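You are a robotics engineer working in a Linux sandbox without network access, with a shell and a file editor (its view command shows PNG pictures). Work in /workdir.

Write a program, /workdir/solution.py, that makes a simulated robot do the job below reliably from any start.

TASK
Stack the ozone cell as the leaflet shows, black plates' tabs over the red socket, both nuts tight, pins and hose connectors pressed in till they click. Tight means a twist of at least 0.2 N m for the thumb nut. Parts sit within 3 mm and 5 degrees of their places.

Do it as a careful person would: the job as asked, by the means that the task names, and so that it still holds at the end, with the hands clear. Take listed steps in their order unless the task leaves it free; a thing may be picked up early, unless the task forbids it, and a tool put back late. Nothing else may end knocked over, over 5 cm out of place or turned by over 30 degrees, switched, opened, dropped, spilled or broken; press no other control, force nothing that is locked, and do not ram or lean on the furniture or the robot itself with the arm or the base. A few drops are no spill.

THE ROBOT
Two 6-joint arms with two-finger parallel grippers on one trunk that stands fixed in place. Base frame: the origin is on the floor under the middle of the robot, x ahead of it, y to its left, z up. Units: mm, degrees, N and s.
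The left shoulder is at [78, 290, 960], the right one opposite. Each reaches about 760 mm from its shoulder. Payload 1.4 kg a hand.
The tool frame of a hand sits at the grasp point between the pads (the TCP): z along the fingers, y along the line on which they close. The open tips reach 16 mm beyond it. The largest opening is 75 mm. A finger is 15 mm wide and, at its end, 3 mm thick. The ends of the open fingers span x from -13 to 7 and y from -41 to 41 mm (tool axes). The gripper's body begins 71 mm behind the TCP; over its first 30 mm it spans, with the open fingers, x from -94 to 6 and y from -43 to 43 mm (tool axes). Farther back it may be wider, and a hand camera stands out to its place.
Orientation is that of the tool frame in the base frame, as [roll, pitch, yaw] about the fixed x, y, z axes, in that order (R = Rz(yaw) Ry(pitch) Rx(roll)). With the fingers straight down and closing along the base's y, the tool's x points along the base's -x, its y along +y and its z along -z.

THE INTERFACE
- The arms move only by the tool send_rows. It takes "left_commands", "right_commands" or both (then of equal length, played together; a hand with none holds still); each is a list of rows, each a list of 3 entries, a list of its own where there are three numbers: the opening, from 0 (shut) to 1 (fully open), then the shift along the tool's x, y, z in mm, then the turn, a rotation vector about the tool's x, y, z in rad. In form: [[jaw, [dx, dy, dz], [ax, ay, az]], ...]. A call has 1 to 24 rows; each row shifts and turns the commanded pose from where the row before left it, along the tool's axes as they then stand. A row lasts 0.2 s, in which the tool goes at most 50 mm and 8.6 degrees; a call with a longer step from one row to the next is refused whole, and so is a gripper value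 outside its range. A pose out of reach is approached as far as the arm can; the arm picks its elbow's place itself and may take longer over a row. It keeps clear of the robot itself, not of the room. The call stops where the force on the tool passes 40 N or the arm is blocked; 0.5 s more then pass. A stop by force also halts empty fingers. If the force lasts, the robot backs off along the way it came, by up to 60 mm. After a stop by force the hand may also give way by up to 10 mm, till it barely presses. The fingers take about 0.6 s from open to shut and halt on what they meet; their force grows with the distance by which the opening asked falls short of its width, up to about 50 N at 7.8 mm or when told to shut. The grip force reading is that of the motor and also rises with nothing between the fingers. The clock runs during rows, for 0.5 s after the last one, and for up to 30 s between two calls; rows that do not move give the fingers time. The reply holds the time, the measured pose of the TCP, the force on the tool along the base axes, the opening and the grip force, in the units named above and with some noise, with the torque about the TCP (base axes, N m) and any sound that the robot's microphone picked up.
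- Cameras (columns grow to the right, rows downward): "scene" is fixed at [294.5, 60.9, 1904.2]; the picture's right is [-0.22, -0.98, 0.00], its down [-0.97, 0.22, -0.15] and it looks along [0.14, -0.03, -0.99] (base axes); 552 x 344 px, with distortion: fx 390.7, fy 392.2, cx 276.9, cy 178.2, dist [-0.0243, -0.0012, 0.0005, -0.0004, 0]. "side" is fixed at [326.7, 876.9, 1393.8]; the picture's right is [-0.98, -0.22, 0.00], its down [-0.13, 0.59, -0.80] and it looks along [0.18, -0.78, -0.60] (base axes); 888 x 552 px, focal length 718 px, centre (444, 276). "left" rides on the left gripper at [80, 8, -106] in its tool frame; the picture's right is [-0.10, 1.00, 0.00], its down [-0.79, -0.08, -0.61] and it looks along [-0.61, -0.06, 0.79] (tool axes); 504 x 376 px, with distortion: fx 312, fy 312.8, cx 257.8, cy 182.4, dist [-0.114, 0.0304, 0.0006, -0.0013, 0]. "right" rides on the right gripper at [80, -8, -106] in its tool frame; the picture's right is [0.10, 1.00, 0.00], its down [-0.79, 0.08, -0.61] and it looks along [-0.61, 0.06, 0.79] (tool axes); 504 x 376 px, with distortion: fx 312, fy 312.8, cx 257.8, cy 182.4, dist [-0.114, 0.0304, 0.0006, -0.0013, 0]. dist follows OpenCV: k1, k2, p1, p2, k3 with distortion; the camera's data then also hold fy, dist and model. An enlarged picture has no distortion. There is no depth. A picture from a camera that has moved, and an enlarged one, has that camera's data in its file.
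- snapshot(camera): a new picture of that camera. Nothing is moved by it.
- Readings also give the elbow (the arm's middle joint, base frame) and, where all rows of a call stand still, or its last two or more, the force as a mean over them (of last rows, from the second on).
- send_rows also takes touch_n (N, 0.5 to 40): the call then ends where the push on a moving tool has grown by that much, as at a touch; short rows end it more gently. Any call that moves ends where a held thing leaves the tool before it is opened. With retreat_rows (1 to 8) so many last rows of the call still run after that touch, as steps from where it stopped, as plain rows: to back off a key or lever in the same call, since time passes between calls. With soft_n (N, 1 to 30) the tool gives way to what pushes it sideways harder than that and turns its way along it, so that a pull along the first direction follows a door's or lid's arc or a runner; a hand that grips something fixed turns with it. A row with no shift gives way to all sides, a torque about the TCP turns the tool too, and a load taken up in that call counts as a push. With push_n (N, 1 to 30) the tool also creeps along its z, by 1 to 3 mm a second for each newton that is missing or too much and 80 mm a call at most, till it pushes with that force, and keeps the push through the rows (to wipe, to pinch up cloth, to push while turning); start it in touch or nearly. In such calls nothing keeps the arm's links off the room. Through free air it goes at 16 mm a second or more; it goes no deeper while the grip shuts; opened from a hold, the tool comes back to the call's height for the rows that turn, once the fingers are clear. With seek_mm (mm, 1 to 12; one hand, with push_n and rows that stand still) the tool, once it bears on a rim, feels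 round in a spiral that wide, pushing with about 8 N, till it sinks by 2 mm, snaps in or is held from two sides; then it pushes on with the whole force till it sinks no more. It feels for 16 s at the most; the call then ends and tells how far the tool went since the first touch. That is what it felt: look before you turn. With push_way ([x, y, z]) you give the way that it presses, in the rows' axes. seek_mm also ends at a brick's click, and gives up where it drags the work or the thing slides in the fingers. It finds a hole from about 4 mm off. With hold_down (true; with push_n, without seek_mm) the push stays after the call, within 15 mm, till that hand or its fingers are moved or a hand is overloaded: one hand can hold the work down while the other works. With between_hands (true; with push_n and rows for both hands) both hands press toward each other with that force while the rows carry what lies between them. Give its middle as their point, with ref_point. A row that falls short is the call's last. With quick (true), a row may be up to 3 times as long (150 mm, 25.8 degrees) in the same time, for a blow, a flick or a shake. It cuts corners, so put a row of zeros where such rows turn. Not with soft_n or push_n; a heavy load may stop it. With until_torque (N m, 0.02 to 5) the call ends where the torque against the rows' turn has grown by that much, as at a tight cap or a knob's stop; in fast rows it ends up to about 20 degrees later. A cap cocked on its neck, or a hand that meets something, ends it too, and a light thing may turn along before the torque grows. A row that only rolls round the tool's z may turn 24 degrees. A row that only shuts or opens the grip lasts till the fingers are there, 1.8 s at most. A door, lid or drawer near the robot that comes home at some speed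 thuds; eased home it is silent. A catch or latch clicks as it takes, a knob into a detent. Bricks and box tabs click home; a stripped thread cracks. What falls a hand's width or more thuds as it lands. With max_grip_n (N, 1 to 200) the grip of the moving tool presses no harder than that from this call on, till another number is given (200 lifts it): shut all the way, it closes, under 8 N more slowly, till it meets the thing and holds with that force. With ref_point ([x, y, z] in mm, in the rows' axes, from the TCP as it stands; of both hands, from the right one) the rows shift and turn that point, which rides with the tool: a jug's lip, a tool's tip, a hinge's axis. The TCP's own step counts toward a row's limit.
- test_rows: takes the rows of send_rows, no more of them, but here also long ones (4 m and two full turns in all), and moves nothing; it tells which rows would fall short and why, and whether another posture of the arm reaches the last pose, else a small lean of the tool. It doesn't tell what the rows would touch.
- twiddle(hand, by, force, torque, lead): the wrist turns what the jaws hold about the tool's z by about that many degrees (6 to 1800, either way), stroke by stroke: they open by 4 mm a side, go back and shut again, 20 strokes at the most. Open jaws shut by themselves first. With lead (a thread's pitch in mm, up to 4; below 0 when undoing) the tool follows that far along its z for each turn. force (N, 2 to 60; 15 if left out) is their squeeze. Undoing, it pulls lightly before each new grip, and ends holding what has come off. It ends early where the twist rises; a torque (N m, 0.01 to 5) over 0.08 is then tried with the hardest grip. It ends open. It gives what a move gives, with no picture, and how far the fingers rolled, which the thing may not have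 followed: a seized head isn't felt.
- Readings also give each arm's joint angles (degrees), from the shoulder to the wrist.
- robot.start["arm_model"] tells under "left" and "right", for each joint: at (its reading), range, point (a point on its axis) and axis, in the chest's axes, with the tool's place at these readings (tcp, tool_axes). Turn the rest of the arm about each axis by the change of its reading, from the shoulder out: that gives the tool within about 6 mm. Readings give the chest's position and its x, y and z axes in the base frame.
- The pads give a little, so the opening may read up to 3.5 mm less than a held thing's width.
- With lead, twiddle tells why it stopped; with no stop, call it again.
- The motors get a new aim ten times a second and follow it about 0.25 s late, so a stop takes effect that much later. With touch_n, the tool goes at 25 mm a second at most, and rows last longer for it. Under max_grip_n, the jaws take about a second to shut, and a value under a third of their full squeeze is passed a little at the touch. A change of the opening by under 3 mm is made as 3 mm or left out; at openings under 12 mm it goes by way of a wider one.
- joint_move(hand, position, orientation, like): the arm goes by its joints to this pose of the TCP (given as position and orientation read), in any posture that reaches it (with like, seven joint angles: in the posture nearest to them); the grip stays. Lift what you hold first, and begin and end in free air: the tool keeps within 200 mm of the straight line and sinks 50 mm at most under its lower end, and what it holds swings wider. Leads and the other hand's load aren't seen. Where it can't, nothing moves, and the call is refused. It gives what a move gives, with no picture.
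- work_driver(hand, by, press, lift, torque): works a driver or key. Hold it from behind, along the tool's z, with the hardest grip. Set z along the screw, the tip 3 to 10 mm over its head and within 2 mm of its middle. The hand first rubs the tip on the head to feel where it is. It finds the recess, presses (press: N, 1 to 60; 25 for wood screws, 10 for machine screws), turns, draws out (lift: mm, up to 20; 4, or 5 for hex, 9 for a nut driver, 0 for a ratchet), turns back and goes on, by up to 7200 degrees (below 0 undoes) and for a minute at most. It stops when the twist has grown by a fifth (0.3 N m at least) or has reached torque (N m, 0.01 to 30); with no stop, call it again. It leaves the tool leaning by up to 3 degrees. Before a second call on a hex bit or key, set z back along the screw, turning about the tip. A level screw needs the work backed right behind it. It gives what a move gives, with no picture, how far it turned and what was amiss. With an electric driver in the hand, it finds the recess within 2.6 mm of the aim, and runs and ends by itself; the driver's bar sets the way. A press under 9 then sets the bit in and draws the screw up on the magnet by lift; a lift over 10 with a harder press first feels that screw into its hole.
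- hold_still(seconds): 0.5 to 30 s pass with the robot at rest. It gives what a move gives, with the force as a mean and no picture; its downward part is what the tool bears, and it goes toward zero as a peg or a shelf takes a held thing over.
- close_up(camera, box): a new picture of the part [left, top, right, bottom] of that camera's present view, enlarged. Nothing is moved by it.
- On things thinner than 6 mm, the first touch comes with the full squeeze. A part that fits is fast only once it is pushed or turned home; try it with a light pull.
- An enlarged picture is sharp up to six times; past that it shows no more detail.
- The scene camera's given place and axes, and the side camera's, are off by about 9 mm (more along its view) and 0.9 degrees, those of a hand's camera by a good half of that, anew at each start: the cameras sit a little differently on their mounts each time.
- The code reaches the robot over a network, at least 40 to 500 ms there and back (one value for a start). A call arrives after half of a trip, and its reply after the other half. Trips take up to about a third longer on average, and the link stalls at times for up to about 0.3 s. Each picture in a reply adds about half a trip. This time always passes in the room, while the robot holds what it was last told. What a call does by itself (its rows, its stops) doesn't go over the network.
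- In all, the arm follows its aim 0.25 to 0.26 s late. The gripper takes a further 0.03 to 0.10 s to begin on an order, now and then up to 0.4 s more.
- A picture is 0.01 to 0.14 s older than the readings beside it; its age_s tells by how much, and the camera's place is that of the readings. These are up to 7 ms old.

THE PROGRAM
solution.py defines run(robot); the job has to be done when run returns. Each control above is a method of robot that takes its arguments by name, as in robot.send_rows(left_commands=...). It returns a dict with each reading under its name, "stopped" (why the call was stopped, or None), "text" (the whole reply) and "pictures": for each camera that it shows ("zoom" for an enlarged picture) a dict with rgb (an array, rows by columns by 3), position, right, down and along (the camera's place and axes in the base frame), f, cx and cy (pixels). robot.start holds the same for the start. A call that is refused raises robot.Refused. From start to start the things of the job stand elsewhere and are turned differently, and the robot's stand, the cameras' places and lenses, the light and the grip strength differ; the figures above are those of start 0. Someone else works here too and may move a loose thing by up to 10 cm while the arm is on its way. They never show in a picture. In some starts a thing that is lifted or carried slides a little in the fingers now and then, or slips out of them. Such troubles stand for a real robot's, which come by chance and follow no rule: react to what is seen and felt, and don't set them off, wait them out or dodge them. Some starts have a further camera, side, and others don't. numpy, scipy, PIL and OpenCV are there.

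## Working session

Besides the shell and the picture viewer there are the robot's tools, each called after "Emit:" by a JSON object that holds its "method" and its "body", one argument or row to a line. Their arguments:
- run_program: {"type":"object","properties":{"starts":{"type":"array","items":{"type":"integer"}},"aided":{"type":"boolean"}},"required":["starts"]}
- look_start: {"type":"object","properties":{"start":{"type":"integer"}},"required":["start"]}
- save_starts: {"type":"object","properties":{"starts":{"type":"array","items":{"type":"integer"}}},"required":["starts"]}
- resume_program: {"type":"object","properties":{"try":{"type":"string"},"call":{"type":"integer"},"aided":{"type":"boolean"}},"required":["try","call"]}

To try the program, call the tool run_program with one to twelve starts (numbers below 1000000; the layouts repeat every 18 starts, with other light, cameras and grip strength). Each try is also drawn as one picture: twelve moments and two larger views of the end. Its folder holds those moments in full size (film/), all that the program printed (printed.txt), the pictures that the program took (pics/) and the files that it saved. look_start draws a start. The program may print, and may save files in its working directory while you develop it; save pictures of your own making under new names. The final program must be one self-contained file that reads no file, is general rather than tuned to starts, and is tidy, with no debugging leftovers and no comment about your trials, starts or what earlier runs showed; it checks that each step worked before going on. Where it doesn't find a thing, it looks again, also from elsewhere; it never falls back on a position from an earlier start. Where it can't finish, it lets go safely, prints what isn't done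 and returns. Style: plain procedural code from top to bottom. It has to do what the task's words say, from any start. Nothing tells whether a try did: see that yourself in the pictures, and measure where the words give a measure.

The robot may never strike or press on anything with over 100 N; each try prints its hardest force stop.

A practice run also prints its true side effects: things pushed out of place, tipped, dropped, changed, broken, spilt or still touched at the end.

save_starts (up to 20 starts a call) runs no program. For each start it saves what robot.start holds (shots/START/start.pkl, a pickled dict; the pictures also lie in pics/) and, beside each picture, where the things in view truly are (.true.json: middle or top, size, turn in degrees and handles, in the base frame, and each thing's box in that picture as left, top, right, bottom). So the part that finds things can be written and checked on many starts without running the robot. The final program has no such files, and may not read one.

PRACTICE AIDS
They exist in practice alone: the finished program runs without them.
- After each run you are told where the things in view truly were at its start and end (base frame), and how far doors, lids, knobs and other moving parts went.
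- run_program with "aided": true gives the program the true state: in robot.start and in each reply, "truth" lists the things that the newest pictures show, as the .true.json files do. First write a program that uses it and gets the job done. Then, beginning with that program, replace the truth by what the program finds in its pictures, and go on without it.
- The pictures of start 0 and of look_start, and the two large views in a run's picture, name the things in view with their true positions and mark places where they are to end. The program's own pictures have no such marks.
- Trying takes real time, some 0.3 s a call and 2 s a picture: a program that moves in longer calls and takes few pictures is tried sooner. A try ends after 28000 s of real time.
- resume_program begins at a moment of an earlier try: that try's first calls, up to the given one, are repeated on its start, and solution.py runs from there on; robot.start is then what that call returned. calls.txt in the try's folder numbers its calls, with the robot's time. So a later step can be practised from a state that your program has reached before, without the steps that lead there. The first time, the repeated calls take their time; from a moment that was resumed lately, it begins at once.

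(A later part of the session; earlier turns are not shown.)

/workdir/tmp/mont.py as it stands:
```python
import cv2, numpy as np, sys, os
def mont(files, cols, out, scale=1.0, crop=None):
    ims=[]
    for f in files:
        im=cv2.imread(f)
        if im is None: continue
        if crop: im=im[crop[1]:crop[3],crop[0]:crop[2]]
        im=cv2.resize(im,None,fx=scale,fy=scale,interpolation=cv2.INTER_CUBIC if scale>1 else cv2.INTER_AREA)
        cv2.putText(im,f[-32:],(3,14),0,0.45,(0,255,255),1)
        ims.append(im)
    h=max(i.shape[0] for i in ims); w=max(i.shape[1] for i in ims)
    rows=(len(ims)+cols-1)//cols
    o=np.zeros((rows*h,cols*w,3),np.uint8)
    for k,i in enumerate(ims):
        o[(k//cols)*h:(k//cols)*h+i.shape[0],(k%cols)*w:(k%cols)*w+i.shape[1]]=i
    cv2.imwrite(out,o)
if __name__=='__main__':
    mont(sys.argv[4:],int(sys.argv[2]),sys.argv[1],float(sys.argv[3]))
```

View /workdir/runs/051_start121/film.png

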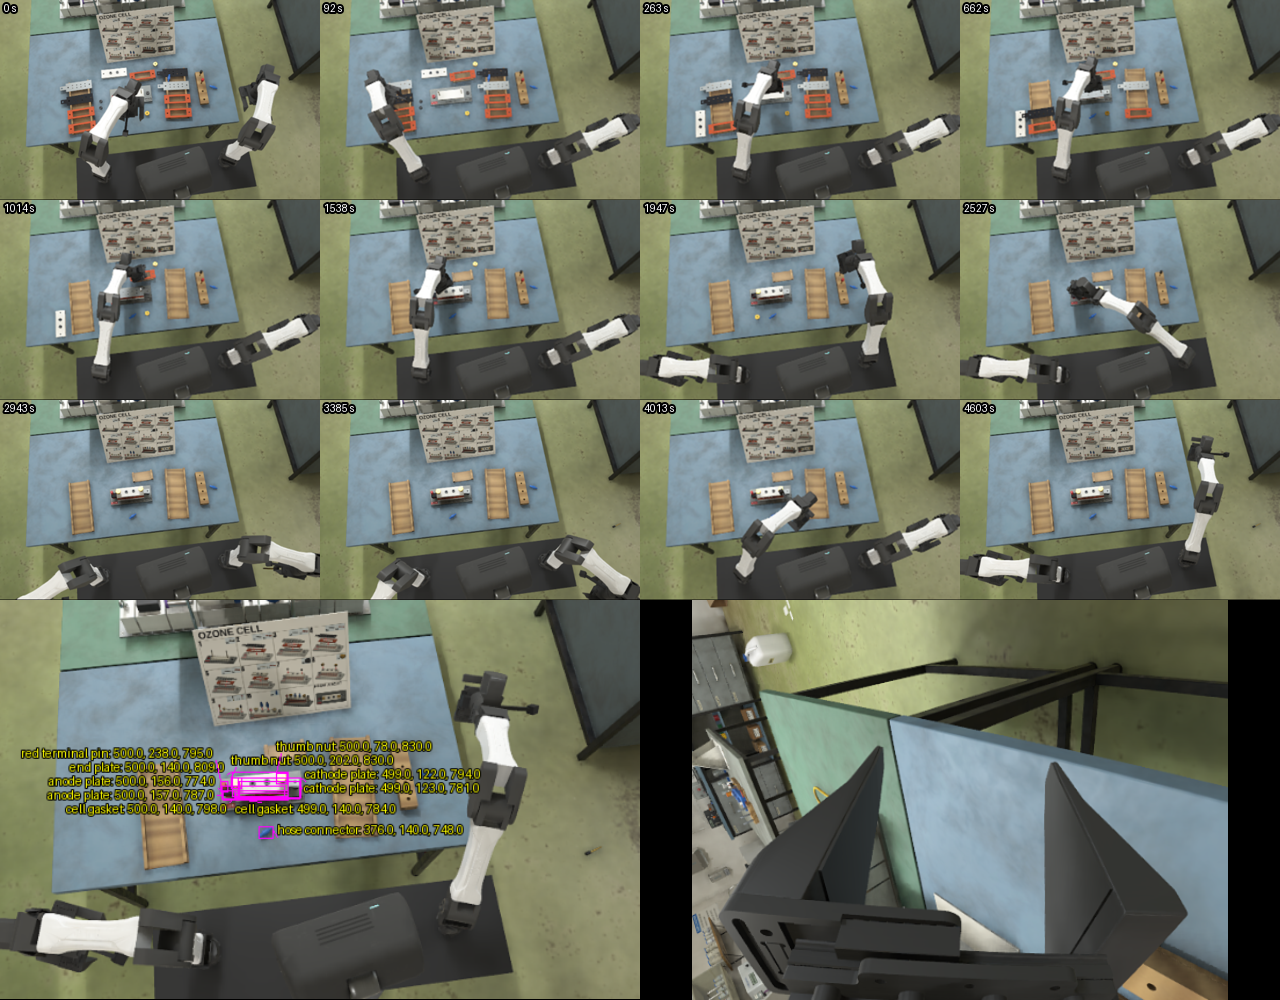

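View /workdir/tmp/a.png

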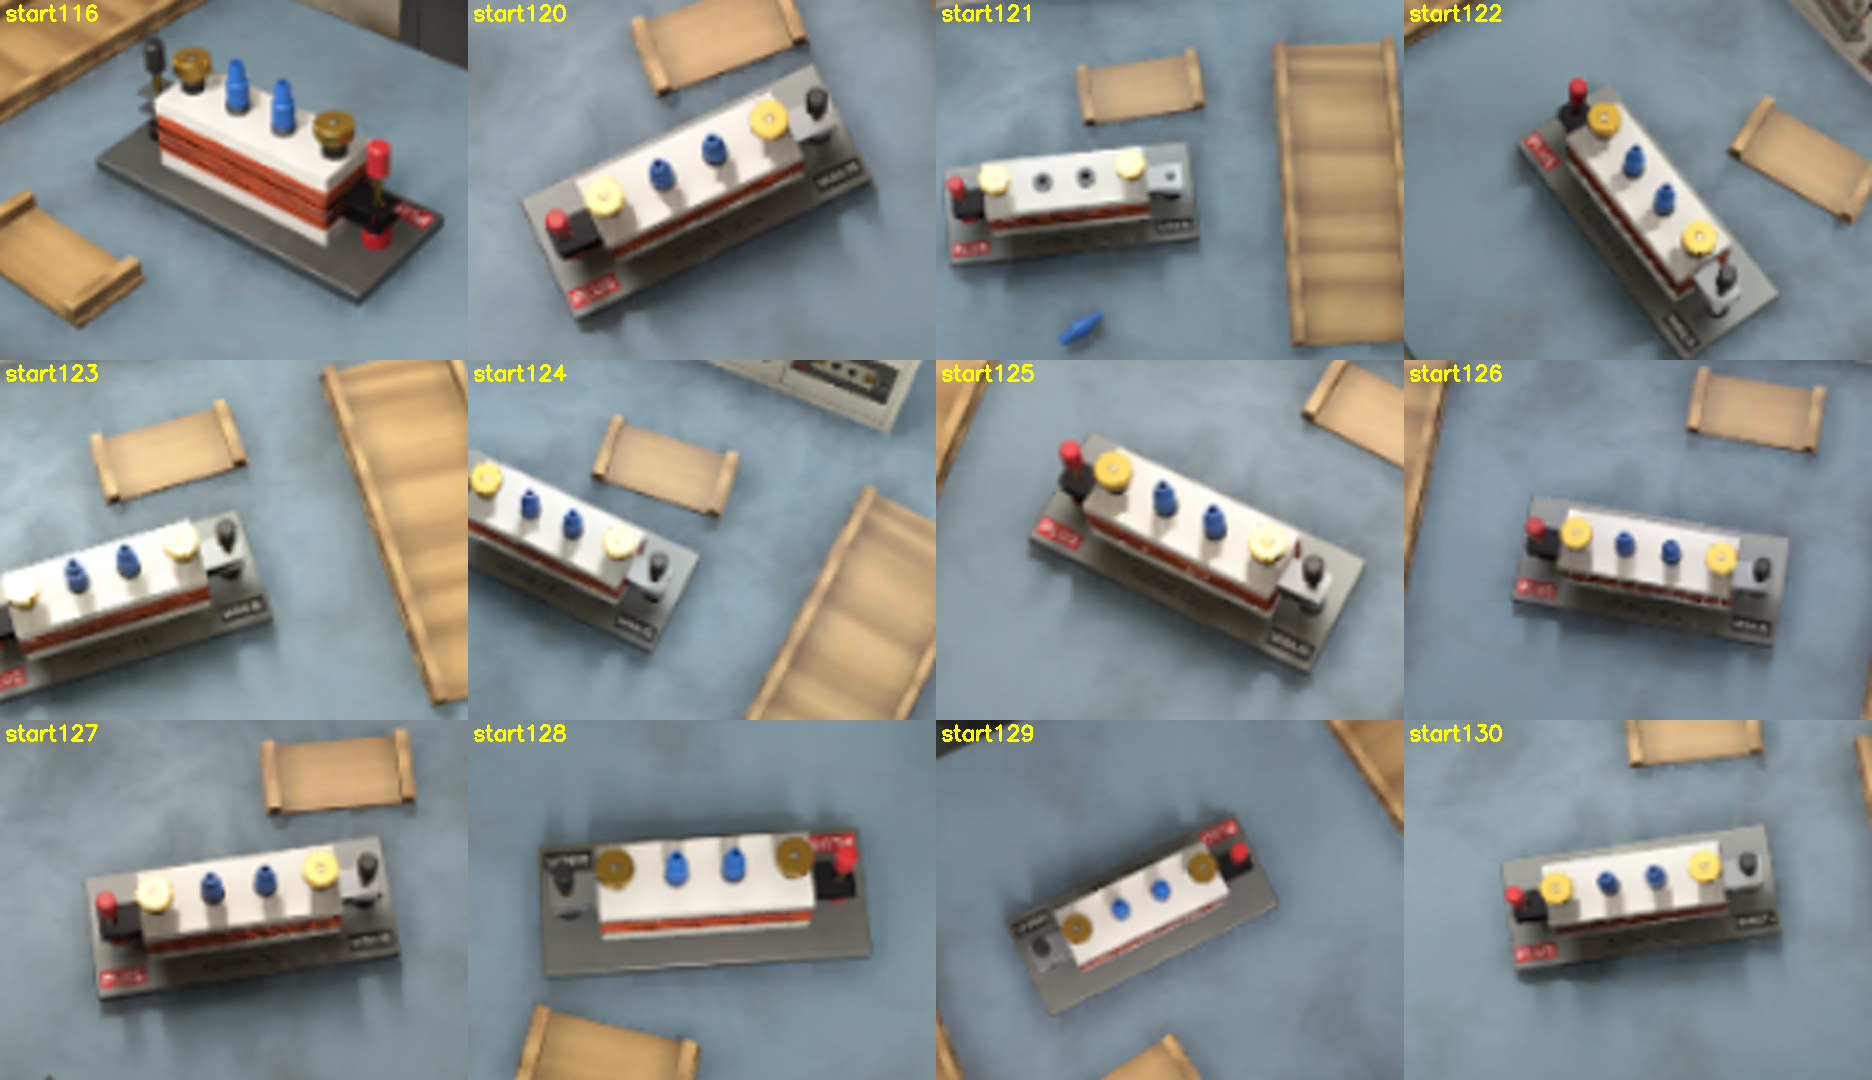

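```bash
cd /workdir; grep -n "def put_aside" -A40 src/*.py; grep -n "def rise" -A22 src/*.py; grep -n "def risen" -A16 src/*.py;  grep -n "def leave_plug" -A25 src/*.py; head -3 runs/051_start121/calls.txt | cut -c1-300; cat runs/051_start121/printed.txt | head -12
```

```text
src/70_handling.py:339:def put_aside(hand):
src/70_handling.py-340-    """Lay what a hand holds on a free place where it is easy to reach."""
src/70_handling.py-341-    thing = ARM[hand]['held']
src/70_handling.py-342-    maps, g = height_maps(thing), dict(thing['move']['grip'], G=inv(thing['grip']))
src/70_handling.py-343-    moves = []
src/70_handling.py-344-    for spot in spare_spots(thing, maps):
src/70_handling.py-345-        cost, turned, drop = (v[0] for v in rate(hand, thing['kind'], [g], spot, maps, False))
src/70_handling.py-346-        moves.append((cost + spot['cost'] + abs(reach_to(hand, spot['T'][:3, 3]) - 400) / 5,
src/70_handling.py-347-                      {'hand': hand, 'grip': g, 'spot': spot, 'turned': turned, 'drop': drop}))
src/70_handling.py-348-    lay_down(min(moves, key=lambda m: m[0])[1])
src/70_handling.py-349-
src/70_handling.py-350-
src/70_handling.py-351-def drag(thing, move):
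src/70_handling.py-352-    """Hook the fingertips behind a flat part and draw it nearer."""
src/70_handling.py-353-    hand = move['hand']
src/70_handling.py-354-    use(hand)
src/70_handling.py-355-    jaws(hand, move['opening'])
src/70_handling.py-356-    travel(hand, risen(hand, joints_for(hand, thing['T'] @ move['hook']), 45))
src/70_handling.py-357-    look_at(hand, thing)
src/70_handling.py-358-    T = raised(thing['T'] @ move['hook'], -1.5)
src/70_handling.py-359-    hover(hand, T, 12, np.zeros((1, 3)), 2.0, tries=4)
src/70_handling.py-360-    sink(hand, tool(hand)[2, 3] - T[2, 3])
src/70_handling.py-361-    way, length = unit(move['shift']), norm(move['shift']) + 8
src/70_handling.py-362-    for d in np.r_[13, 20, np.linspace(30, length, int(length / 22) + 1)]:
src/70_handling.py-363-        goal = shifted(T, way * d)
src/70_handling.py-364-        line(hand, goal, 4)
src/70_handling.py-365-        dbg('drag', d, (tool(hand) - goal)[:3, 3], S['reply'][hand + '_force'])
src/70_handling.py-366-        retrim(hand, 0.8, rad(4))
src/70_handling.py-367-    drawn = (tool(hand) - T)[:3, 3] @ way - 8
src/70_handling.py-368-    ARM[hand]['trim'] /= 2
src/70_handling.py-369-    line(hand, shifted(aim(hand), UP * 8 - way * 8), 4)
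src/70_handling.py-370-    ARM[hand]['trim'] = np.zeros(6)
src/70_handling.py-371-    rise(hand, 30)
src/70_handling.py-372-    set_pose(thing, shifted(thing['T'], way * drawn), 6, 4)
src/40_motion.py:176:def risen(hand, q, dz):
src/40_motion.py-177-    """These joints with the tool straight higher by dz where the arm reaches that, else swung higher."""
src/40_motion.py-178-    up = true_joints(hand, raised(true_pose(hand, q), dz))
src/40_motion.py-179-    reaches = (up > JOINT_LOW + rad([3, 3, 8, 3, 3, 3])).all() and (up < JOINT_HIGH - rad(3)).all()
src/40_motion.py-180-    return up if reaches else swung(hand, q, dz)
src/40_motion.py-181-
src/40_motion.py-182-
src/40_motion.py:183:def rise(hand, dz, step=8.0):
src/40_motion.py-184-    q, n = ARM[hand]['q'], int(dz / step) + 1
src/40_motion.py-185-    top = risen(hand, q, dz)
src/40_motion.py-186-    play(hand, [q + (top - q) * min(k / n, 1) for k in range(1, n + 3)])
src/40_motion.py-187-
src/40_motion.py-188-
src/40_motion.py-189-def landing_miss(hand, T, points):
src/40_motion.py-190-    """By how much points that ride with the tool would miss their places at T, if only the shoulder went on."""
src/40_motion.py-191-    q, goal = read_joints(hand), apply(T, points)
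src/40_motion.py-192-    for _ in range(2):
src/40_motion.py-193-        q = swung(hand, q, (goal - apply(true_pose(hand, q), points))[:, 2].mean())
src/40_motion.py-194-    return (apply(true_pose(hand, q), points) - goal)[:, :2]
src/40_motion.py-195-
src/40_motion.py-196-
src/40_motion.py-197-def hover(hand, T, height, points, tolerance, tries=6):
src/40_motion.py-198-    """Come to rest so that the shoulder alone, going down by height, takes the tool to T."""
src/40_motion.py-199-    q = swung(hand, joints_for(hand, T), height)
src/40_motion.py-200-    back = q - 2 * STICTION * LAST_WAY
src/40_motion.py-201-    for k in range(tries):
src/40_motion.py-202-        play(hand, [back] * 3 + [q + (back - q) * (1 - s) ** 2 for s in np.arange(1, 13) / 12] + [q], pace=0.4)
src/40_motion.py-203-        miss = norm(landing_miss(hand, T, points), axis=1).max()
src/40_motion.py-204-        if miss < tolerance * (1 + 0.15 * k) and abs((q - read_joints(hand))[1]) < rad(0.5):
src/40_motion.py-205-            break
src/40_motion.py:176:def risen(hand, q, dz):
src/40_motion.py-177-    """These joints with the tool straight higher by dz where the arm reaches that, else swung higher."""
src/40_motion.py-178-    up = true_joints(hand, raised(true_pose(hand, q), dz))
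src/40_motion.py-179-    reaches = (up > JOINT_LOW + rad([3, 3, 8, 3, 3, 3])).all() and (up < JOINT_HIGH - rad(3)).all()
src/40_motion.py-180-    return up if reaches else swung(hand, q, dz)
src/40_motion.py-181-
src/40_motion.py-182-
src/40_motion.py-183-def rise(hand, dz, step=8.0):
src/40_motion.py-184-    q, n = ARM[hand]['q'], int(dz / step) + 1
src/40_motion.py-185-    top = risen(hand, q, dz)
src/40_motion.py-186-    play(hand, [q + (top - q) * min(k / n, 1) for k in range(1, n + 3)])
src/40_motion.py-187-
src/40_motion.py-188-
src/40_motion.py-189-def landing_miss(hand, T, points):
src/40_motion.py-190-    """By how much points that ride with the tool would miss their places at T, if only the shoulder went on."""
src/40_motion.py-191-    q, goal = read_joints(hand), apply(T, points)
src/40_motion.py-192-    for _ in range(2):
src/77_plugs.py:33:def leave_plug(move):
src/77_plugs.py-34-    """Let go of a plug that is home or stands in its hole."""
src/77_plugs.py-35-    hand = move['hand']
src/77_plugs.py-36-    thing = ARM[hand]['held']
src/77_plugs.py-37-    T = place_for(move)
src/77_plugs.py-38-    T = raised(T, home_height(move) + (0 if S['snapped'] else 1 if thing['kind'] in PINS else 3) - height_of(T))
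src/77_plugs.py-39-    let_go(hand, move['grip']['opening'], T, 'set' if S['snapped'] else 'standing')
src/77_plugs.py-40-    unsettle(1.0, 0.3)
src/77_plugs.py-41-    rise(hand, 40, 5)
src/77_plugs.py-42-    dbg('left', S['snapped'], T[:3, 3], true_of(hand, thing))
src/77_plugs.py-43-
src/77_plugs.py-44-
src/77_plugs.py-45-def home_height(move):
src/77_plugs.py-46-    return SOCKET_Z - 12 if ARM[move['hand']]['held']['kind'] in PINS else height_of(move['spot']['host']['T']) + 4
src/77_plugs.py-47-
src/77_plugs.py-48-
src/77_plugs.py-49-def plug_in(move):
src/77_plugs.py-50-    """Put a pin or a connector into its hole. A hand that leans far cannot press hard and leaves it standing there."""
src/77_plugs.py-51-    hand = move['hand']
src/77_plugs.py-52-    thing = ARM[hand]['held']
src/77_plugs.py-53-    bring_over(move, STUD_Z + 12)
src/77_plugs.py-54-    dbg('over', where(hand), true_of(hand))
src/77_plugs.py-55-    upright = lean_of(hand) < 37
src/77_plugs.py-56-    if thing['kind'] in PINS:
src/77_plugs.py-57-        enter(move, TAB_Z[thing['kind']], 4, 2.8)
src/77_plugs.py-58-        if not peck(move, TAB_Z[thing['kind']] - 3, SOCKET_Z - 2, SOCKET_Z + 3):
1 1.1 s joint_move
2 1.3 s test_rows
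3 6.8 s send_rows
Trying again: no nut can be reached
Trying again: no nut can be reached
Trying again: the pin does not find its socket
Trying again: a pose is out of reach
Clearing the right hand again: a pose is out of reach
Clearing the right hand again: a pose is out of reach
Clearing the right hand again: a pose is out of reach
Trying again: no black pin can be reached
Clearing the right hand again: a pose is out of reach
Clearing the right hand again: a pose is out of reach
Clearing the right hand again: a pose is out of reach
Trying again: no black pin can be reached
```

```bash
cd /workdir; nproc; for d in runs/051_start*; do echo $d $(stat -c %y $d/pics/000_scene.png | cut -c12-19) $(stat -c %y $d/film.png | cut -c12-19); done; grep -n "def spare_spots" -A42 src/*.py; grep -n "def lay_down" -A32 src/*.py; grep -n "^def rate" -A48 src/*.py; ls runs/051_start121/film; awk '$2>2480 && $2<2960' runs/051_start121/calls.txt | awk '{print $1,$2,$4}' | tr '\n' ';' | cut -c1-6000
```

```text
2
runs/051_start116 00:00:00 00:00:00
runs/051_start120 00:00:00 00:00:00
runs/051_start121 00:00:00 00:00:00
runs/051_start122 00:00:00 00:00:00
runs/051_start123 00:00:00 00:00:00
runs/051_start124 00:00:00 00:00:00
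runs/051_start125 00:00:00 00:00:00
runs/051_start126 00:00:00 00:00:00
runs/051_start127 00:00:00 00:00:00
runs/051_start128 00:00:00 00:00:00
runs/051_start129 00:00:00 00:00:00
runs/051_start130 00:00:00 00:00:00
src/60_planning.py:247:def spare_spots(thing, maps):
src/60_planning.py-248-    """Free places where a part can be laid down to be taken anew."""
src/60_planning.py-249-    kind, spots = thing['kind'], []
src/60_planning.py-250-    P = points_of(thing['shape'], 8)
src/60_planning.py-251-    if kind in FLAT:
src/60_planning.py-252-        for rack in things('rack', 'small rack'):
src/60_planning.py-253-            for y in np.arange(-124.5, 125, 41.5) if rack['kind'] == 'rack' else [0]:
src/60_planning.py-254-                spots += [spot_at(rack['T'] @ flat(0, y, 17, turn)) for turn in (0, np.pi)[:3 - len(turns_of(kind))]]
src/60_planning.py-255-    lie = lying(kind)
src/60_planning.py-256-    turns = rad(np.arange(0, {'bush': 1, 'nut': 1, 'gasket': 180, 'end plate': 180}.get(kind, 360), 30))
src/60_planning.py-257-    B = base_pose()
src/60_planning.py-258-    for x in range(-495, 496, 45):
src/60_planning.py-259-        for y in range(-160, 241, 40):
src/60_planning.py-260-            p = apply(B, [x, y, 0])
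src/60_planning.py-261-            if cv2.pointPolygonTest(S['mat'], (x, y), True) > (85 if kind in FLAT else 50):
src/60_planning.py-262-                spots += [spot_at(flat(p[0], p[1], TABLE, yaw_of(B) + turn) @ lie, cost=10) for turn in turns]
src/60_planning.py-263-    spots = [s for s in spots if height_under(maps, 3, apply(s['T'], P)).max() < apply(s['T'], P)[:, 2].min() + 1.5]
src/60_planning.py-264-    room = cv2.distanceTransform((maps[0] <= TABLE).astype(np.uint8), cv2.DIST_L2, 3)[None] * CELL
src/60_planning.py-265-    for spot in spots * (kind not in FLAT):
src/60_planning.py-266-        spot['cost'] += max(45 - height_under(room, 0, apply(spot['T'], P)).min(), 0)
src/60_planning.py-267-    return spots
src/60_planning.py-268-
src/60_planning.py-269-
src/60_planning.py-270-def reachable(hand, spot):
src/60_planning.py-271-    return 150 < reach_to(hand, spot['T'][:3, 3]) < 780
src/60_planning.py-272-
src/60_planning.py-273-
src/60_planning.py-274-def failures(thing, hand, g):
src/60_planning.py-275-    """How often a move with much the same grip has gone wrong for this part."""
src/60_planning.py-276-    return sum(m['hand'] == hand and m['grip']['across'] == g['across'] and m['grip']['G'][2, :3] @ g['G'][2, :3] > 0.98
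src/60_planning.py-277-               for m in thing['failed'] if 'grip' in m)
src/60_planning.py-278-
src/60_planning.py-279-
src/60_planning.py-280-def plan(thing, goal, T=None, most=2, away=None):
src/60_planning.py-281-    """The cheapest way to bring a part to the goal, laying it down on the way if need be: cost and first move.
src/60_planning.py-282-
src/60_planning.py-283-    With away, a point, the part is to be laid down in any case, well off that point.
src/60_planning.py-284-    """
src/60_planning.py-285-    kind, maps = thing['kind'], height_maps(thing)
src/60_planning.py-286-    grips = grips_for(kind)
src/60_planning.py-287-    own = np.array([[g['cost'] + 50 * max(failures(thing, hand, g) - 1, 0) for g in grips] for hand in SIDE])
src/60_planning.py-288-    T = thing['T'] if T is None else T
src/60_planning.py-289-    sunk = max(TABLE - apply(T, points_of(thing['shape']))[:, 2].min(), 0)
src/70_handling.py:318:def lay_down(move):
src/70_handling.py-319-    hand, g = move['hand'], move['grip']
src/70_handling.py-320-    thing = ARM[hand]['held']
src/70_handling.py-321-    T = raised(move['spot']['T'] @ move['turned'], move['drop'] + 0.5)
src/70_handling.py-322-    travel(hand, risen(hand, joints_for(hand, T), 30))
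src/70_handling.py-323-    still_held(hand)
src/70_handling.py-324-    look_at_work(hand, True)
src/70_handling.py-325-    place = same_way(thing['kind'], move['spot']['T'], T @ thing['grip'])
src/70_handling.py-326-    T = raised(T, raised(place, move['drop'] + 0.5)[2, 3] - (T @ thing['grip'])[2, 3])
src/70_handling.py-327-    lower_onto(hand, T, 14, np.zeros((1, 3)), 2.5)
src/70_handling.py-328-    lying = tool(hand) @ thing['grip']
src/70_handling.py-329-    let_go(hand, g['opening'], pose(place[:3, :3], np.r_[lying[:2, 3], place[2, 3]]), 'loose')
src/70_handling.py-330-    if thing['kind'] in PLUGS:
src/70_handling.py-331-        # A rod may roll aside, but hardly slides along.
src/70_handling.py-332-        i, aside = slice(thing['slot'], thing['slot'] + 3), np.cross(UP, place[:3, 2])
src/70_handling.py-333-        S['P'][i, i] = np.diag(np.square([1.8, 1.8, RESTING[0]])) + 4 ** 2 * np.outer(aside, aside)
src/70_handling.py-334-    if abs(T[2, 1]) > 0.2:
src/70_handling.py-335-        line(hand, shifted(T, off_pads(T) * 18), 4)
src/70_handling.py-336-    rise(hand, 30, 5)
src/70_handling.py-337-
src/70_handling.py-338-
src/70_handling.py-339-def put_aside(hand):
src/70_handling.py-340-    """Lay what a hand holds on a free place where it is easy to reach."""
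src/70_handling.py-341-    thing = ARM[hand]['held']
src/70_handling.py-342-    maps, g = height_maps(thing), dict(thing['move']['grip'], G=inv(thing['grip']))
src/70_handling.py-343-    moves = []
src/70_handling.py-344-    for spot in spare_spots(thing, maps):
src/70_handling.py-345-        cost, turned, drop = (v[0] for v in rate(hand, thing['kind'], [g], spot, maps, False))
src/70_handling.py-346-        moves.append((cost + spot['cost'] + abs(reach_to(hand, spot['T'][:3, 3]) - 400) / 5,
src/70_handling.py-347-                      {'hand': hand, 'grip': g, 'spot': spot, 'turned': turned, 'drop': drop}))
src/70_handling.py-348-    lay_down(min(moves, key=lambda m: m[0])[1])
src/70_handling.py-349-
src/70_handling.py-350-
src/60_planning.py:200:def rate(hand, kind, grips, spot, maps, taking):
src/60_planning.py-201-    """For each grip: the cost of taking the part from a spot or leaving it there, the best grip pose, and the drop."""
src/60_planning.py-202-    G = turns_of(kind)[None] @ np.array([g['G'] for g in grips])[:, None]
src/60_planning.py-203-    Ts = spot['T'] @ G
src/60_planning.py-204-    slope = deg(np.arcsin(np.abs(Ts[..., 2, 1]).clip(0, 1)))
src/60_planning.py-205-    cost = strain(hand, Ts) + (0 if kind in FLAT else np.where(slope < 32, slope, np.inf))
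src/60_planning.py-206-    Ts[..., 2, 3] += spot['rise']
src/60_planning.py-207-    cost = np.maximum(cost, strain(hand, Ts))
src/60_planning.py-208-    Ts[..., 2, 3] -= spot['rise']
src/60_planning.py-209-    if 'host' in spot:
src/60_planning.py-210-        # With its side of the hand low, the camera sees a part edge-on and can't tell how far off it is.
src/60_planning.py-211-        lean = deg(np.arcsin(-Ts[..., 2, 0].clip(-1, 1)))
src/60_planning.py-212-        cost = cost + (8 * np.maximum(lean - 30, 0) if kind in ('nut', 'bush') else 1.5 * np.maximum(lean - 40, 0))
src/60_planning.py-213-    drop = np.zeros(cost.shape)
src/60_planning.py-214-    sizes = np.array([(g['opening'], g['across']) for g in grips])
src/60_planning.py-215-    for size in np.unique(sizes, axis=0):
src/60_planning.py-216-        m = (sizes == size).all(1)[:, None] & np.isfinite(cost)
src/60_planning.py-217-        if m.any():
src/60_planning.py-218-            narrow, wide = headroom(maps, Ts[m], *hand_points(hand, *size))
src/60_planning.py-219-            drop[m] = np.maximum(-narrow, 0)
src/60_planning.py-220-            cost[m] += np.clip(-wide - drop[m], 0, 8) * 2
src/60_planning.py-221-    if not taking and spot['solid']:
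src/60_planning.py-222-        drop = np.maximum(drop, np.array([g['below'] for g in grips])[:, None])
src/60_planning.py-223-    free = 0.8 if taking else spot['slack']
src/60_planning.py-224-    most = free + S['ease'] + ((0.4 if kind in FLAT else 1.7) if taking else 3.0 * (kind in PLUGS))
src/60_planning.py-225-    cost = np.where(drop <= most, cost + 30 * np.maximum(drop - free, 0) + 1.5 * np.maximum(drop - 6, 0), np.inf)
src/60_planning.py-226-    i, j = np.arange(len(grips)), cost.argmin(1)
src/60_planning.py-227-    return cost[i, j], G[i, j], drop[i, j]
src/60_planning.py-228-
src/60_planning.py-229-
src/60_planning.py-230-# ---------------------------------------------------------------- planning how a part gets to its place
src/60_planning.py-231-
src/60_planning.py-232-RELAY_COST = 70.0
src/60_planning.py-233-
src/60_planning.py-234-
src/60_planning.py-235-def spot_at(T, rise=15.0, slack=10.0, solid=False, cost=0.0):
src/60_planning.py-236-    """A place for a part: how far it is lifted off, how far it may drop onto it, and whether that has a full floor."""
src/60_planning.py-237-    return {'T': T, 'rise': rise, 'slack': slack, 'solid': solid, 'cost': cost}
src/60_planning.py-238-
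src/60_planning.py-239-
src/60_planning.py-240-def lying(kind):
src/60_planning.py-241-    """How a part lies on the table, with its middle over the origin."""
src/60_planning.py-242-    if kind in PINS:
src/60_planning.py-243-        return pose(ry(np.pi / 2 - 0.078), (-50, 0, 2.9))
src/60_planning.py-244-    return pose(ry(np.pi / 2), (-21.5, 0, 8)) if kind == 'connector' else np.eye(4)
src/60_planning.py-245-
src/60_planning.py-246-
src/60_planning.py-247-def spare_spots(thing, maps):
src/60_planning.py-248-    """Free places where a part can be laid down to be taken anew."""
00_0s.png
01_92s.png
02_263s.png
03_662s.png
04_1014s.png
05_1538s.png
06_1947s.png
07_2527s.png
08_2943s.png
09_3385s.png
10_4013s.png
11_4603s.png
1021 2481.8 send_rows;1022 2483.3 send_rows;1023 2487.5 send_rows;1024 2490.0 send_rows;1025 2490.2 snapshot;1026 2490.7 close_up;1027 2491.6 close_up;1028 2493.3 send_rows;1029 2497.4 send_rows;1030 2501.6 send_rows;1031 2505.7 send_rows;1032 2509.8 send_rows;1033 2513.9 send_rows;1034 2518.0 send_rows;1035 2520.6 send_rows;1036 2523.0 send_rows;1037 2526.9 send_rows;1038 2529.2 send_rows;1039 2532.6 send_rows;1040 2534.3 send_rows;1041 2536.1 send_rows;1042 2537.8 send_rows;1043 2540.3 send_rows;1044 2543.6 send_rows;1045 2545.3 send_rows;1046 2547.0 send_rows;1047 2548.8 send_rows;1048 2551.3 send_rows;1049 2554.4 send_rows;1050 2556.2 send_rows;1051 2557.9 send_rows;1052 2559.7 send_rows;1053 2562.2 send_rows;1054 2565.3 send_rows;1055 2567.0 send_rows;1056 2568.8 send_rows;1057 2570.5 send_rows;1058 2572.8 send_rows;1059 2575.9 send_rows;1060 2577.6 send_rows;1061 2579.3 send_rows;1062 2581.1 send_rows;1063 2583.7 send_rows;1064 2587.0 send_rows;1065 2588.7 send_rows;1066 2590.4 send_rows;1067 2592.1 send_rows;1068 2594.8 send_rows;1069 2597.9 send_rows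;1070 2599.6 send_rows;1071 2601.3 send_rows;1072 2603.0 send_rows;1073 2605.5 send_rows;1074 2608.8 send_rows;1075 2610.6 send_rows;1076 2612.3 send_rows;1077 2614.0 send_rows;1078 2616.5 send_rows;1079 2619.8 send_rows;1080 2621.5 send_rows;1081 2623.2 send_rows;1082 2625.1 send_rows;1083 2627.8 send_rows;1084 2630.9 send_rows;1085 2632.6 send_rows;1086 2634.4 send_rows;1087 2636.1 send_rows;1088 2638.4 send_rows;1089 2641.5 send_rows;1090 2643.3 send_rows;1091 2645.0 send_rows;1092 2646.7 send_rows;1093 2649.4 send_rows;1094 2652.6 send_rows;1095 2654.3 send_rows;1096 2656.0 send_rows;1097 2657.7 send_rows;1098 2660.3 send_rows;1099 2663.6 send_rows;1100 2665.3 send_rows;1101 2667.0 send_rows;1102 2668.7 send_rows;1103 2671.5 send_rows;1104 2674.8 send_rows;1105 2676.5 send_rows;1106 2678.2 send_rows;1107 2679.9 send_rows;1108 2682.6 send_rows;1109 2684.2 joint_move;1110 2684.5 test_rows;1111 2690.1 send_rows;1112 2691.8 send_rows;1113 2692.0 snapshot;1114 2692.5 close_up;1115 2693.1 close_up;1116 2697.5 send_rows;1117 2699.8 send_rows;1118 2702.1 send_rows;1119 2704.2 send_rows;1120 2706.1 send_rows;1121 2707.2 send_rows;1122 2709.8 send_rows;1123 2710.7 joint_move;1124 2711.0 test_rows;1125 2713.7 send_rows;1126 2714.0 test_rows;1127 2719.5 send_rows;1128 2722.4 send_rows;1129 2722.7 snapshot;1130 2722.9 close_up;1131 2723.2 close_up;1132 2723.6 close_up;1133 2723.9 close_up;1134 2743.8 send_rows;1135 2744.0 test_rows;1136 2749.5 send_rows;1137 2750.9 send_rows;1138 2751.1 snapshot;1139 2751.5 close_up;1140 2755.9 send_rows;1141 2760.0 send_rows;1142 2764.1 send_rows;1143 2766.8 send_rows;1144 2769.2 send_rows;1145 2770.7 send_rows;1146 2772.2 send_rows;1147 2773.7 send_rows;1148 2775.2 send_rows;1149 2776.4 send_rows;1150 2778.5 send_rows;1151 2780.6 send_rows;1152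 2780.9 test_rows;1153 2784.2 send_rows;1154 2788.3 send_rows;1155 2788.5 snapshot;1156 2789.0 close_up;1157 2789.9 close_up;1158 2795.5 send_rows;1159 2800.4 send_rows;1160 2804.5 send_rows;1161 2808.7 send_rows;1162 2812.8 send_rows;1163 2816.9 send_rows;1164 2821.0 send_rows;1165 2823.5 send_rows;1166 2825.6 send_rows;1167 2829.6 send_rows;1168 2831.3 send_rows;1169 2833.0 send_rows;1170 2834.7 send_rows;1171 2836.4 send_rows;1172 2837.5 send_rows;1173 2840.4 send_rows;1174 2841.4 send_rows;1175 2841.7 test_rows;1176 2847.2 send_rows;1177 2848.7 send_rows;1178 2848.9 snapshot;1179 2849.3 close_up;1180 2853.7 send_rows;1181 2857.8 send_rows;1182 2860.9 send_rows;1183 2863.2 send_rows;1184 2864.7 send_rows;1185 2865.8 send_rows;1186 2867.6 send_rows;1187 2869.3 send_rows;1188 2871.0 send_rows;1189 2872.7 send_rows;1190 2874.5 send_rows;1191 2875.6 send_rows;1192 2878.5 send_rows;1193 2878.8 test_rows;1194 2884.3 send_rows;1195 2885.4 send_rows;1196 2886.3 send_rows;1197 2886.6 test_rows;1198 2892.1 send_rows;1199 2894.2 send_rows;1200 2894.4 snapshot;1201 2894.8 close_up;1202 2899.2 send_rows;1203 2902.5 send_rows;1204 2904.8 send_rows;1205 2905.9 send_rows;1206 2908.0 send_rows;1207 2910.2 send_rows;1208 2910.5 test_rows;1209 2913.8 send_rows;1210 2917.9 send_rows;1211 2918.1 snapshot;1212 2918.6 close_up;1213 2919.5 close_up;1214 2922.4 send_rows;1215 2925.7 send_rows;1216 2929.0 send_rows;1217 2930.6 joint_move;1218 2930.8 test_rows;1219 2933.7 send_rows;1220 2934.7 joint_move;1221 2934.9 test_rows;1222 2940.4 send_rows;1223 2943.0 send_rows;1224 2943.2 snapshot;1225 2943.5 close_up;1226 2943.8 close_up;1227 2944.1 close_up;1228 2944.4 close_up;1229 2954.0 joint_move;1230 2954.2 test_rows;1231 2958.7 send_rows;1232 2959.7 joint_move;1233 2959.9 test_rows;
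```

```bash
cd /workdir; sed -n 1,140p src/77_plugs.py; sed -n 210,317p src/70_handling.py; sed -n 280,345p src/60_planning.py; cd runs/051_start121/pics; ls | grep png | awk -F_ '$1>1020 && $1<1290' | tr '\n' ' '
```

```text
# ---------------------------------------------------------------- pins and hose connectors

TAB_Z = {'red pin': 44.5, 'black pin': 51.3}
PRESS = (4, 8, 11, 14, 17, 20, 23, 26, 29)


def lean_of(hand):
    return deg(np.arccos(-tool(hand)[2, 2]))


def peck(move, high, low, enough, forces=()):
    """Dip the held part from one height to another, round about its place, till it gets below enough."""
    hand = move['hand']
    about = [heading(a)[:2] * r for r in (1.5, 3) for a in rad([0, 120, 240, 180, 300, 60])]
    for dx, dy in [(0, 0), (0, 0)] + about:
        if held_height(hand) < enough:
            break
        line(hand, tool_over(move, high, dx, dy), 3)
        dbg(' up', dx, dy, where(hand))
        line(hand, tool_over(move, low, dx, dy), 2)
        dbg('peck', where(hand), true_of(hand))
        if forces and held_height(hand) > enough:
            push_on(move, forces)
        still_held(hand)
    return held_height(hand) < enough


def find_socket(move):
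    if not peck(move, SOCKET_Z + 4, SOCKET_Z - 10, SOCKET_Z - 3.5, (4, 7)):
        raise Trouble('the pin does not find its socket')


def leave_plug(move):
    """Let go of a plug that is home or stands in its hole."""
    hand = move['hand']
    thing = ARM[hand]['held']
    T = place_for(move)
    T = raised(T, home_height(move) + (0 if S['snapped'] else 1 if thing['kind'] in PINS else 3) - height_of(T))
    let_go(hand, move['grip']['opening'], T, 'set' if S['snapped'] else 'standing')
    unsettle(1.0, 0.3)
    rise(hand, 40, 5)
    dbg('left', S['snapped'], T[:3, 3], true_of(hand, thing))


def home_height(move):
    return SOCKET_Z - 12 if ARM[move['hand']]['held']['kind'] in PINS else height_of(move['spot']['host']['T']) + 4


def plug_in(move):
    """Put a pin or a connector into its hole. A hand that leans far cannot press hard and leaves it standing there."""
    hand = move['hand']
    thing = ARM[hand]['held']
    bring_over(move, STUD_Z + 12)
    dbg('over', where(hand), true_of(hand))
    upright = lean_of(hand) < 37
    if thing['kind'] in PINS:
        enter(move, TAB_Z[thing['kind']], 4, 2.8)
        if not peck(move, TAB_Z[thing['kind']] - 3, SOCKET_Z - 2, SOCKET_Z + 3):
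            raise Trouble('the pin does not pass the tabs')
        find_socket(move)
    else:
        enter(move, home_height(move) + 14, 3.5, 1.2, (3, 6, 8))
    if not S['snapped']:
        push_on(move, PRESS if upright else PRESS[:3] if thing['kind'] in PINS else (6, 10, 12, 14))
    leave_plug(move)


def press_home(thing, goal):
    """Take a plug that stands in its hole with an upright hand and press it in."""
    grips, maps = grips_for('standing ' + thing['kind']), height_maps(thing)
    options = []
    for hand in SIDE:
        cost, G, _ = rate(hand, thing['kind'], grips, spot_at(thing['T'], 30), maps, True)
        options += [(c + g['cost'], hand, dict(g, G=turned)) for c, g, turned in zip(cost, grips, G)]
    cost, hand, g = min(options, key=lambda o: o[0])
    if np.isinf(cost):
        raise Trouble(f'no hand can press the {thing["kind"]} home')
    move = {'hand': hand, 'grip': g, 'spot': goal, 'turned': inv(goal['T']) @ thing['T'] @ g['G'],
            'final': True, 'stands': True}
    dbg('press', thing['kind'], cost, move=(thing, dict(move, drop=0)))
    set_pose(thing, thing['T'], 1.5, 1.0, np.r_[2, rad([1, 1])])
    take(thing, move)
    dbg('gripped', where(hand), true_of(hand))
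    if thing['kind'] in PINS:
        find_socket(move)
    push_on(move, PRESS)
    leave_plug(move)
    if thing['state'] != 'set':
        raise Trouble(f'the {thing["kind"]} has not clicked')


def measure(pic, thing, slips, good):
    """Find how a part sits in the fingers, trying slips till a good share of its edges fits; True where it shows."""
    set_screens(pic, thing)
    T0, J = expected(pic, thing)
    prior = np.linalg.inv(J @ S['P'] @ J.T + fit_spread(thing, T0))
    starts = [T0] + [T0 @ inv(thing['grip']) @ slip @ thing['grip'] for slip in slips]
    spans, best = (9, 6, 4, 3, 2, 1.5, 1.5), (0.0,)
    if thing['kind'] == 'connector' and unit(T0[:3, 3]) @ T0[:3, 2] < -0.75:
        starts, spans, good = [T0] + end_on_poses(pic, T0), spans[-3:], 1.0
    for start in starts:
        T, share, count, H = fit(pic, thing['shape'], start, prior, spans, T0)
        miss = twist(inv(T0) @ T)
        best = max(best, (share * (count > 20) - 0.01 * miss @ prior @ miss, share, T, H), key=lambda b: b[0])
        if best[0] > good:
            break
    dbg_keep(G=thing['grip'])
    if best[0] > 0.4:
        absorb(pic, thing, best[2], best[3] / 2)
        thing['share'] = best[1]
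    dbg('held', thing['kind'], best[:2], count, twist(thing['grip'] @ inv(D['G'])) * [1, 1, 1, 57, 57, 57], width(thing['hand']))
    return best[0] > 0.4


def off_pads(T):
    """The steepest way up that lies in the plane of the pads, per mm of height."""
    way = UP - T[:3, 1] * T[2, 1]
    return way / way[2]


def lower_onto(hand, T, height, points, tolerance=1.5):
    """Bring the tool down to T from so high over it; gives how far above T it ends."""
    hover(hand, shifted(T, off_pads(T) * (height - 3)), 3, points, tolerance, tries=4)
    line(hand, shifted(T, off_pads(T) * 5), 3)
    line(hand, raised(T, max(T[2, 3] + 5 - tool(hand)[2, 3], 0)), 2)
    for _ in range(4):
        short = tool(hand)[2, 3] - T[2, 3]
        if short < 0.8 or S['reply'][hand + '_force'][2] > 5:
            break
        sink(hand, min(short + 0.3, 6), 1)
    return tool(hand)[2, 3] - T[2, 3]


def can_take(thing, hand, g):
    T = (thing['T'] @ g['G'])[None]
    room = headroom(height_maps(thing), T, *hand_points(hand, g['opening'], g['across']))[0, 0]
    return room > -2.5 and np.isfinite(strain(hand, T)[0])


def take(thing, move):
    """Grip a part; False, with nothing touched, where it lies so differently that the move needs planning anew."""
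    hand, g = move['hand'], move['grip']
    arm, planned = ARM[hand], thing['T'] @ g['G']
    use(hand)
    jaws(hand, g['opening'])
    top = apply(thing['T'], points_of(thing['shape']))[:, 2].max()
    tips = np.concatenate([finger(PAD[:2], side, g['opening']) for side in (-1, 1)])
    height = top - apply(planned, tips)[:, 2].min() + 4
    travel(hand, risen(hand, joints_for(hand, shifted(planned, (off_pads(planned) - UP) * height)), height + 25))
    look_at(hand, thing)
    T = thing['T'] @ g['G']
    turned, moved = T[:3, 1] @ planned[:3, 1] < 0, norm((T - planned)[:3, 3]) > 4
    if turned or moved and thing['state'] == 'loose' and not can_take(thing, hand, g):
        return False
    short = lower_onto(hand, T, height, tips)
    dbg('down', short, (tool(hand) - T)[:3, 3], S['reply'][hand + '_force'])
    if short > 3:
        raise Trouble(f'the fingers do not get down beside the {thing["kind"]}')
    grip = inv(tool(hand)) @ thing['T']
    held = jaws(hand, 0)
    if not 0.6 * g['across'] < held < g['across'] + 3:
        raise Trouble(f'the fingers missed the {thing["kind"]}')
    grip[1, 3] = inv(g['G'])[1, 3]
    thing.update(grip=grip, hand=hand, state='held', across=held, share=1.0, move=move)
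    set_pose(thing, thing['T'], 0.5, 0.5)
    arm['held'] = thing
    if move['final']:
        spot = move['spot']
        place = same_way(thing['kind'], spot['T'], spot['T'] @ move['turned'] @ grip)
        move['place'] = spot['on host'] @ inv(spot['T']) @ place
    return True


def lift(hand):
    rise(hand, 12, 3)
    rise(hand, 35 if ARM[hand]['held']['kind'] in PINS else 20)
    still_held(hand)


def still_held(hand):
    if width(hand) < 0.7 * ARM[hand]['held']['across']:
        raise Trouble(f'the {ARM[hand]["held"]["kind"]} has slipped out')


def let_go(hand, opening, T, state):
    """Open the fingers; the part is expected to come to rest at T."""
    thing = ARM[hand]['held']
    jaws(hand, opening)
    set_pose(thing, T, 1.0 if state == 'set' else 4.0, 1.0 if state == 'set' else 4.0)
    thing['state'], ARM[hand]['held'] = state, None


def same_way(kind, T, like):
    """Of the poses that are all one for this part, that nearest to the pose like."""
    return max(T @ turns_of(kind), key=lambda U: np.trace(U[:3, :3].T @ like[:3, :3]))


def plan(thing, goal, T=None, most=2, away=None):
    """The cheapest way to bring a part to the goal, laying it down on the way if need be: cost and first move.

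    With away, a point, the part is to be laid down in any case, well off that point.
    """
    kind, maps = thing['kind'], height_maps(thing)
    grips = grips_for(kind)
    own = np.array([[g['cost'] + 50 * max(failures(thing, hand, g) - 1, 0) for g in grips] for hand in SIDE])
    T = thing['T'] if T is None else T
    sunk = max(TABLE - apply(T, points_of(thing['shape']))[:, 2].min(), 0)
    start = spot_at(raised(T, sunk), 40 if kind in PINS else 12)

    def rated(spot, taking, among, maps=maps):
        cost, G, drop = np.full((2, len(grips)), np.inf), np.zeros((2, len(grips), 4, 4)), np.zeros((2, len(grips)))
        for k, hand in enumerate(SIDE):
            i = np.flatnonzero(among[k])
            if len(i) and reachable(hand, spot):
                cost[k, i], G[k, i], drop[k, i] = rate(hand, kind, [grips[n] for n in i], spot, maps, taking)
        return cost, G, drop

    def move(spot, there, after):
        total = take[0] + there[0] + own + spot['cost'] + after
        k, i = np.unravel_index(total.argmin(), total.shape)
        return total[k, i], {'hand': list(SIDE)[k], 'grip': dict(grips[i], G=take[1][k, i]), 'spot': spot,
                             'turned': there[1][k, i], 'drop': there[2][k, i], 'final': spot is goal}

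    def cheapest(cost, count):
        return np.isfinite(cost) & (cost <= np.sort(cost, axis=1)[:, [min(count, len(grips) - 1)]])

    everything = np.ones((2, len(grips)), bool)
    take, leave = rated(start, True, everything), rated(goal, False, everything & [not g['rough'] for g in grips])
    best = move(goal, leave, 0.0 if away is None else np.inf)
    good = np.inf if kind in PLUGS and T[2, 2] > 0.7 else RELAY_COST + 30
    if best[0] < good or np.isinf(take[0]).all() or np.isinf(leave[0]).all():
        return best
    spots = spare_spots(thing, maps)
    for spot in spots * (away is not None):
        spot['cost'] += max(250 - norm(spot['T'][:3, 3] - away), 0)
    first = [rated(s, False, cheapest(take[0] + own, 80)) for s in spots]
    later = height_maps(thing, away is not None)
    last = np.array([(rated(s, True, cheapest(leave[0] + own, 80), later)[0] + leave[0] + own).min() for s in spots])
    relays = [move(s, there, RELAY_COST + rest) for s, there, rest in zip(spots, first, last)]
    best = min([best] + relays, key=lambda m: m[0])
    if np.isfinite(best[0]) or most == 1:
        return best
    ends = [n for n in np.argsort(last)[:30] if np.isfinite(last[n])]
    onward = np.min([rated(spots[n], False, everything)[0] + last[n] for n in ends] + [own + np.inf], axis=0)
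    costs = [move(s, there, 0.0)[0] for s, there in zip(spots, first)]
    relays = [move(spots[n], first[n], 2 * RELAY_COST + (rated(spots[n], True, everything)[0] + own + onward).min())
              for n in np.argsort(costs)[:60]]
    return min([best] + relays, key=lambda m: m[0])


def plan_drag(thing, way, distance):
    """How fingertips hook behind a flat part to draw it so far along the level direction way: cost and move."""
    T, best = thing['T'], (np.inf, None)
    P = points_of(thing['shape'], 8)
    around, without = height_maps(), height_maps(thing)
    if any((height_under(without, 1, apply(T, P) + way * d) > T[2, 3] + 1.5).any()
           for d in np.arange(10, distance + 9, 8)):
        return best
    edge = apply(T, [6 * (thing['kind'] in FLAT[1:3]), 0, 0]) - way * 26
    yaw = np.arctan2(-way[1], -way[0])
    for hand in SIDE:
        styles = [(lean, 0, 0, opening) for lean in range(0, 51, 5) for opening in (66, 40)]
        styles += [(lean, aside, roll, 0)
1035_left.png 1053_right.png 1054_zoom.png 1065_right.png 1066_zoom.png 1067_zoom.png 1075_right.png 1076_zoom.png 1093_right.png 1094_zoom.png 1095_zoom.png 1183_right.png 1184_zoom.png 1185_zoom.png 1199_scene.png 1200_zoom.png 1201_zoom.png 1202_zoom.png 1203_zoom.png 1208_left.png 1209_zoom.png 1225_left.png 1226_zoom.png 1227_zoom.png 1248_left.png 1249_zoom.png 1271_right.png 1272_zoom.png 1282_right.png 1283_zoom.png 1284_zoom.png 
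```

```bash
cd /workdir/runs/051_start121/pics; python3 /workdir/tmp/mont.py /workdir/tmp/a.png 4 0.8 $(ls | grep png | grep -v scene | awk -F_ '$1==1025||$1==1027||$1==1113||$1==1115||$1==1138||$1==1155||$1==1157||$1==1178||$1==1179||$1==1200||$1==1211||$1==1212')
```

```text
(no output)
```

```bash
cd /workdir/runs/051_start121/pics; ls | grep png | awk -F_ '$1>1280 && $1<1420' | tr '\n' ' '; python3 /workdir/tmp/mont.py /workdir/tmp/a.png 4 0.8 1093_right.png 1095_zoom.png 1183_right.png 1185_zoom.png 1208_left.png 1225_left.png 1248_left.png 1249_zoom.png 1271_right.png 1272_zoom.png 1282_right.png 1284_zoom.png
```

```text
1282_right.png 1283_zoom.png 1284_zoom.png 1295_scene.png 1296_zoom.png 1297_zoom.png 1298_zoom.png 1299_zoom.png 1306_scene.png 1307_zoom.png 1308_zoom.png 1309_zoom.png 1310_zoom.png 1316_left.png 1320_left.png 1324_left.png 1328_left.png 1332_left.png 1336_left.png 1340_left.png 1344_left.png 1348_left.png 1352_left.png 1356_left.png 1360_left.png 1364_left.png 1369_left.png 1373_left.png 1377_left.png 1381_left.png 1385_left.png 1389_left.png 1393_left.png 1400_right.png 1404_right.png 1409_right.png 1413_right.png 1417_right.png 
```

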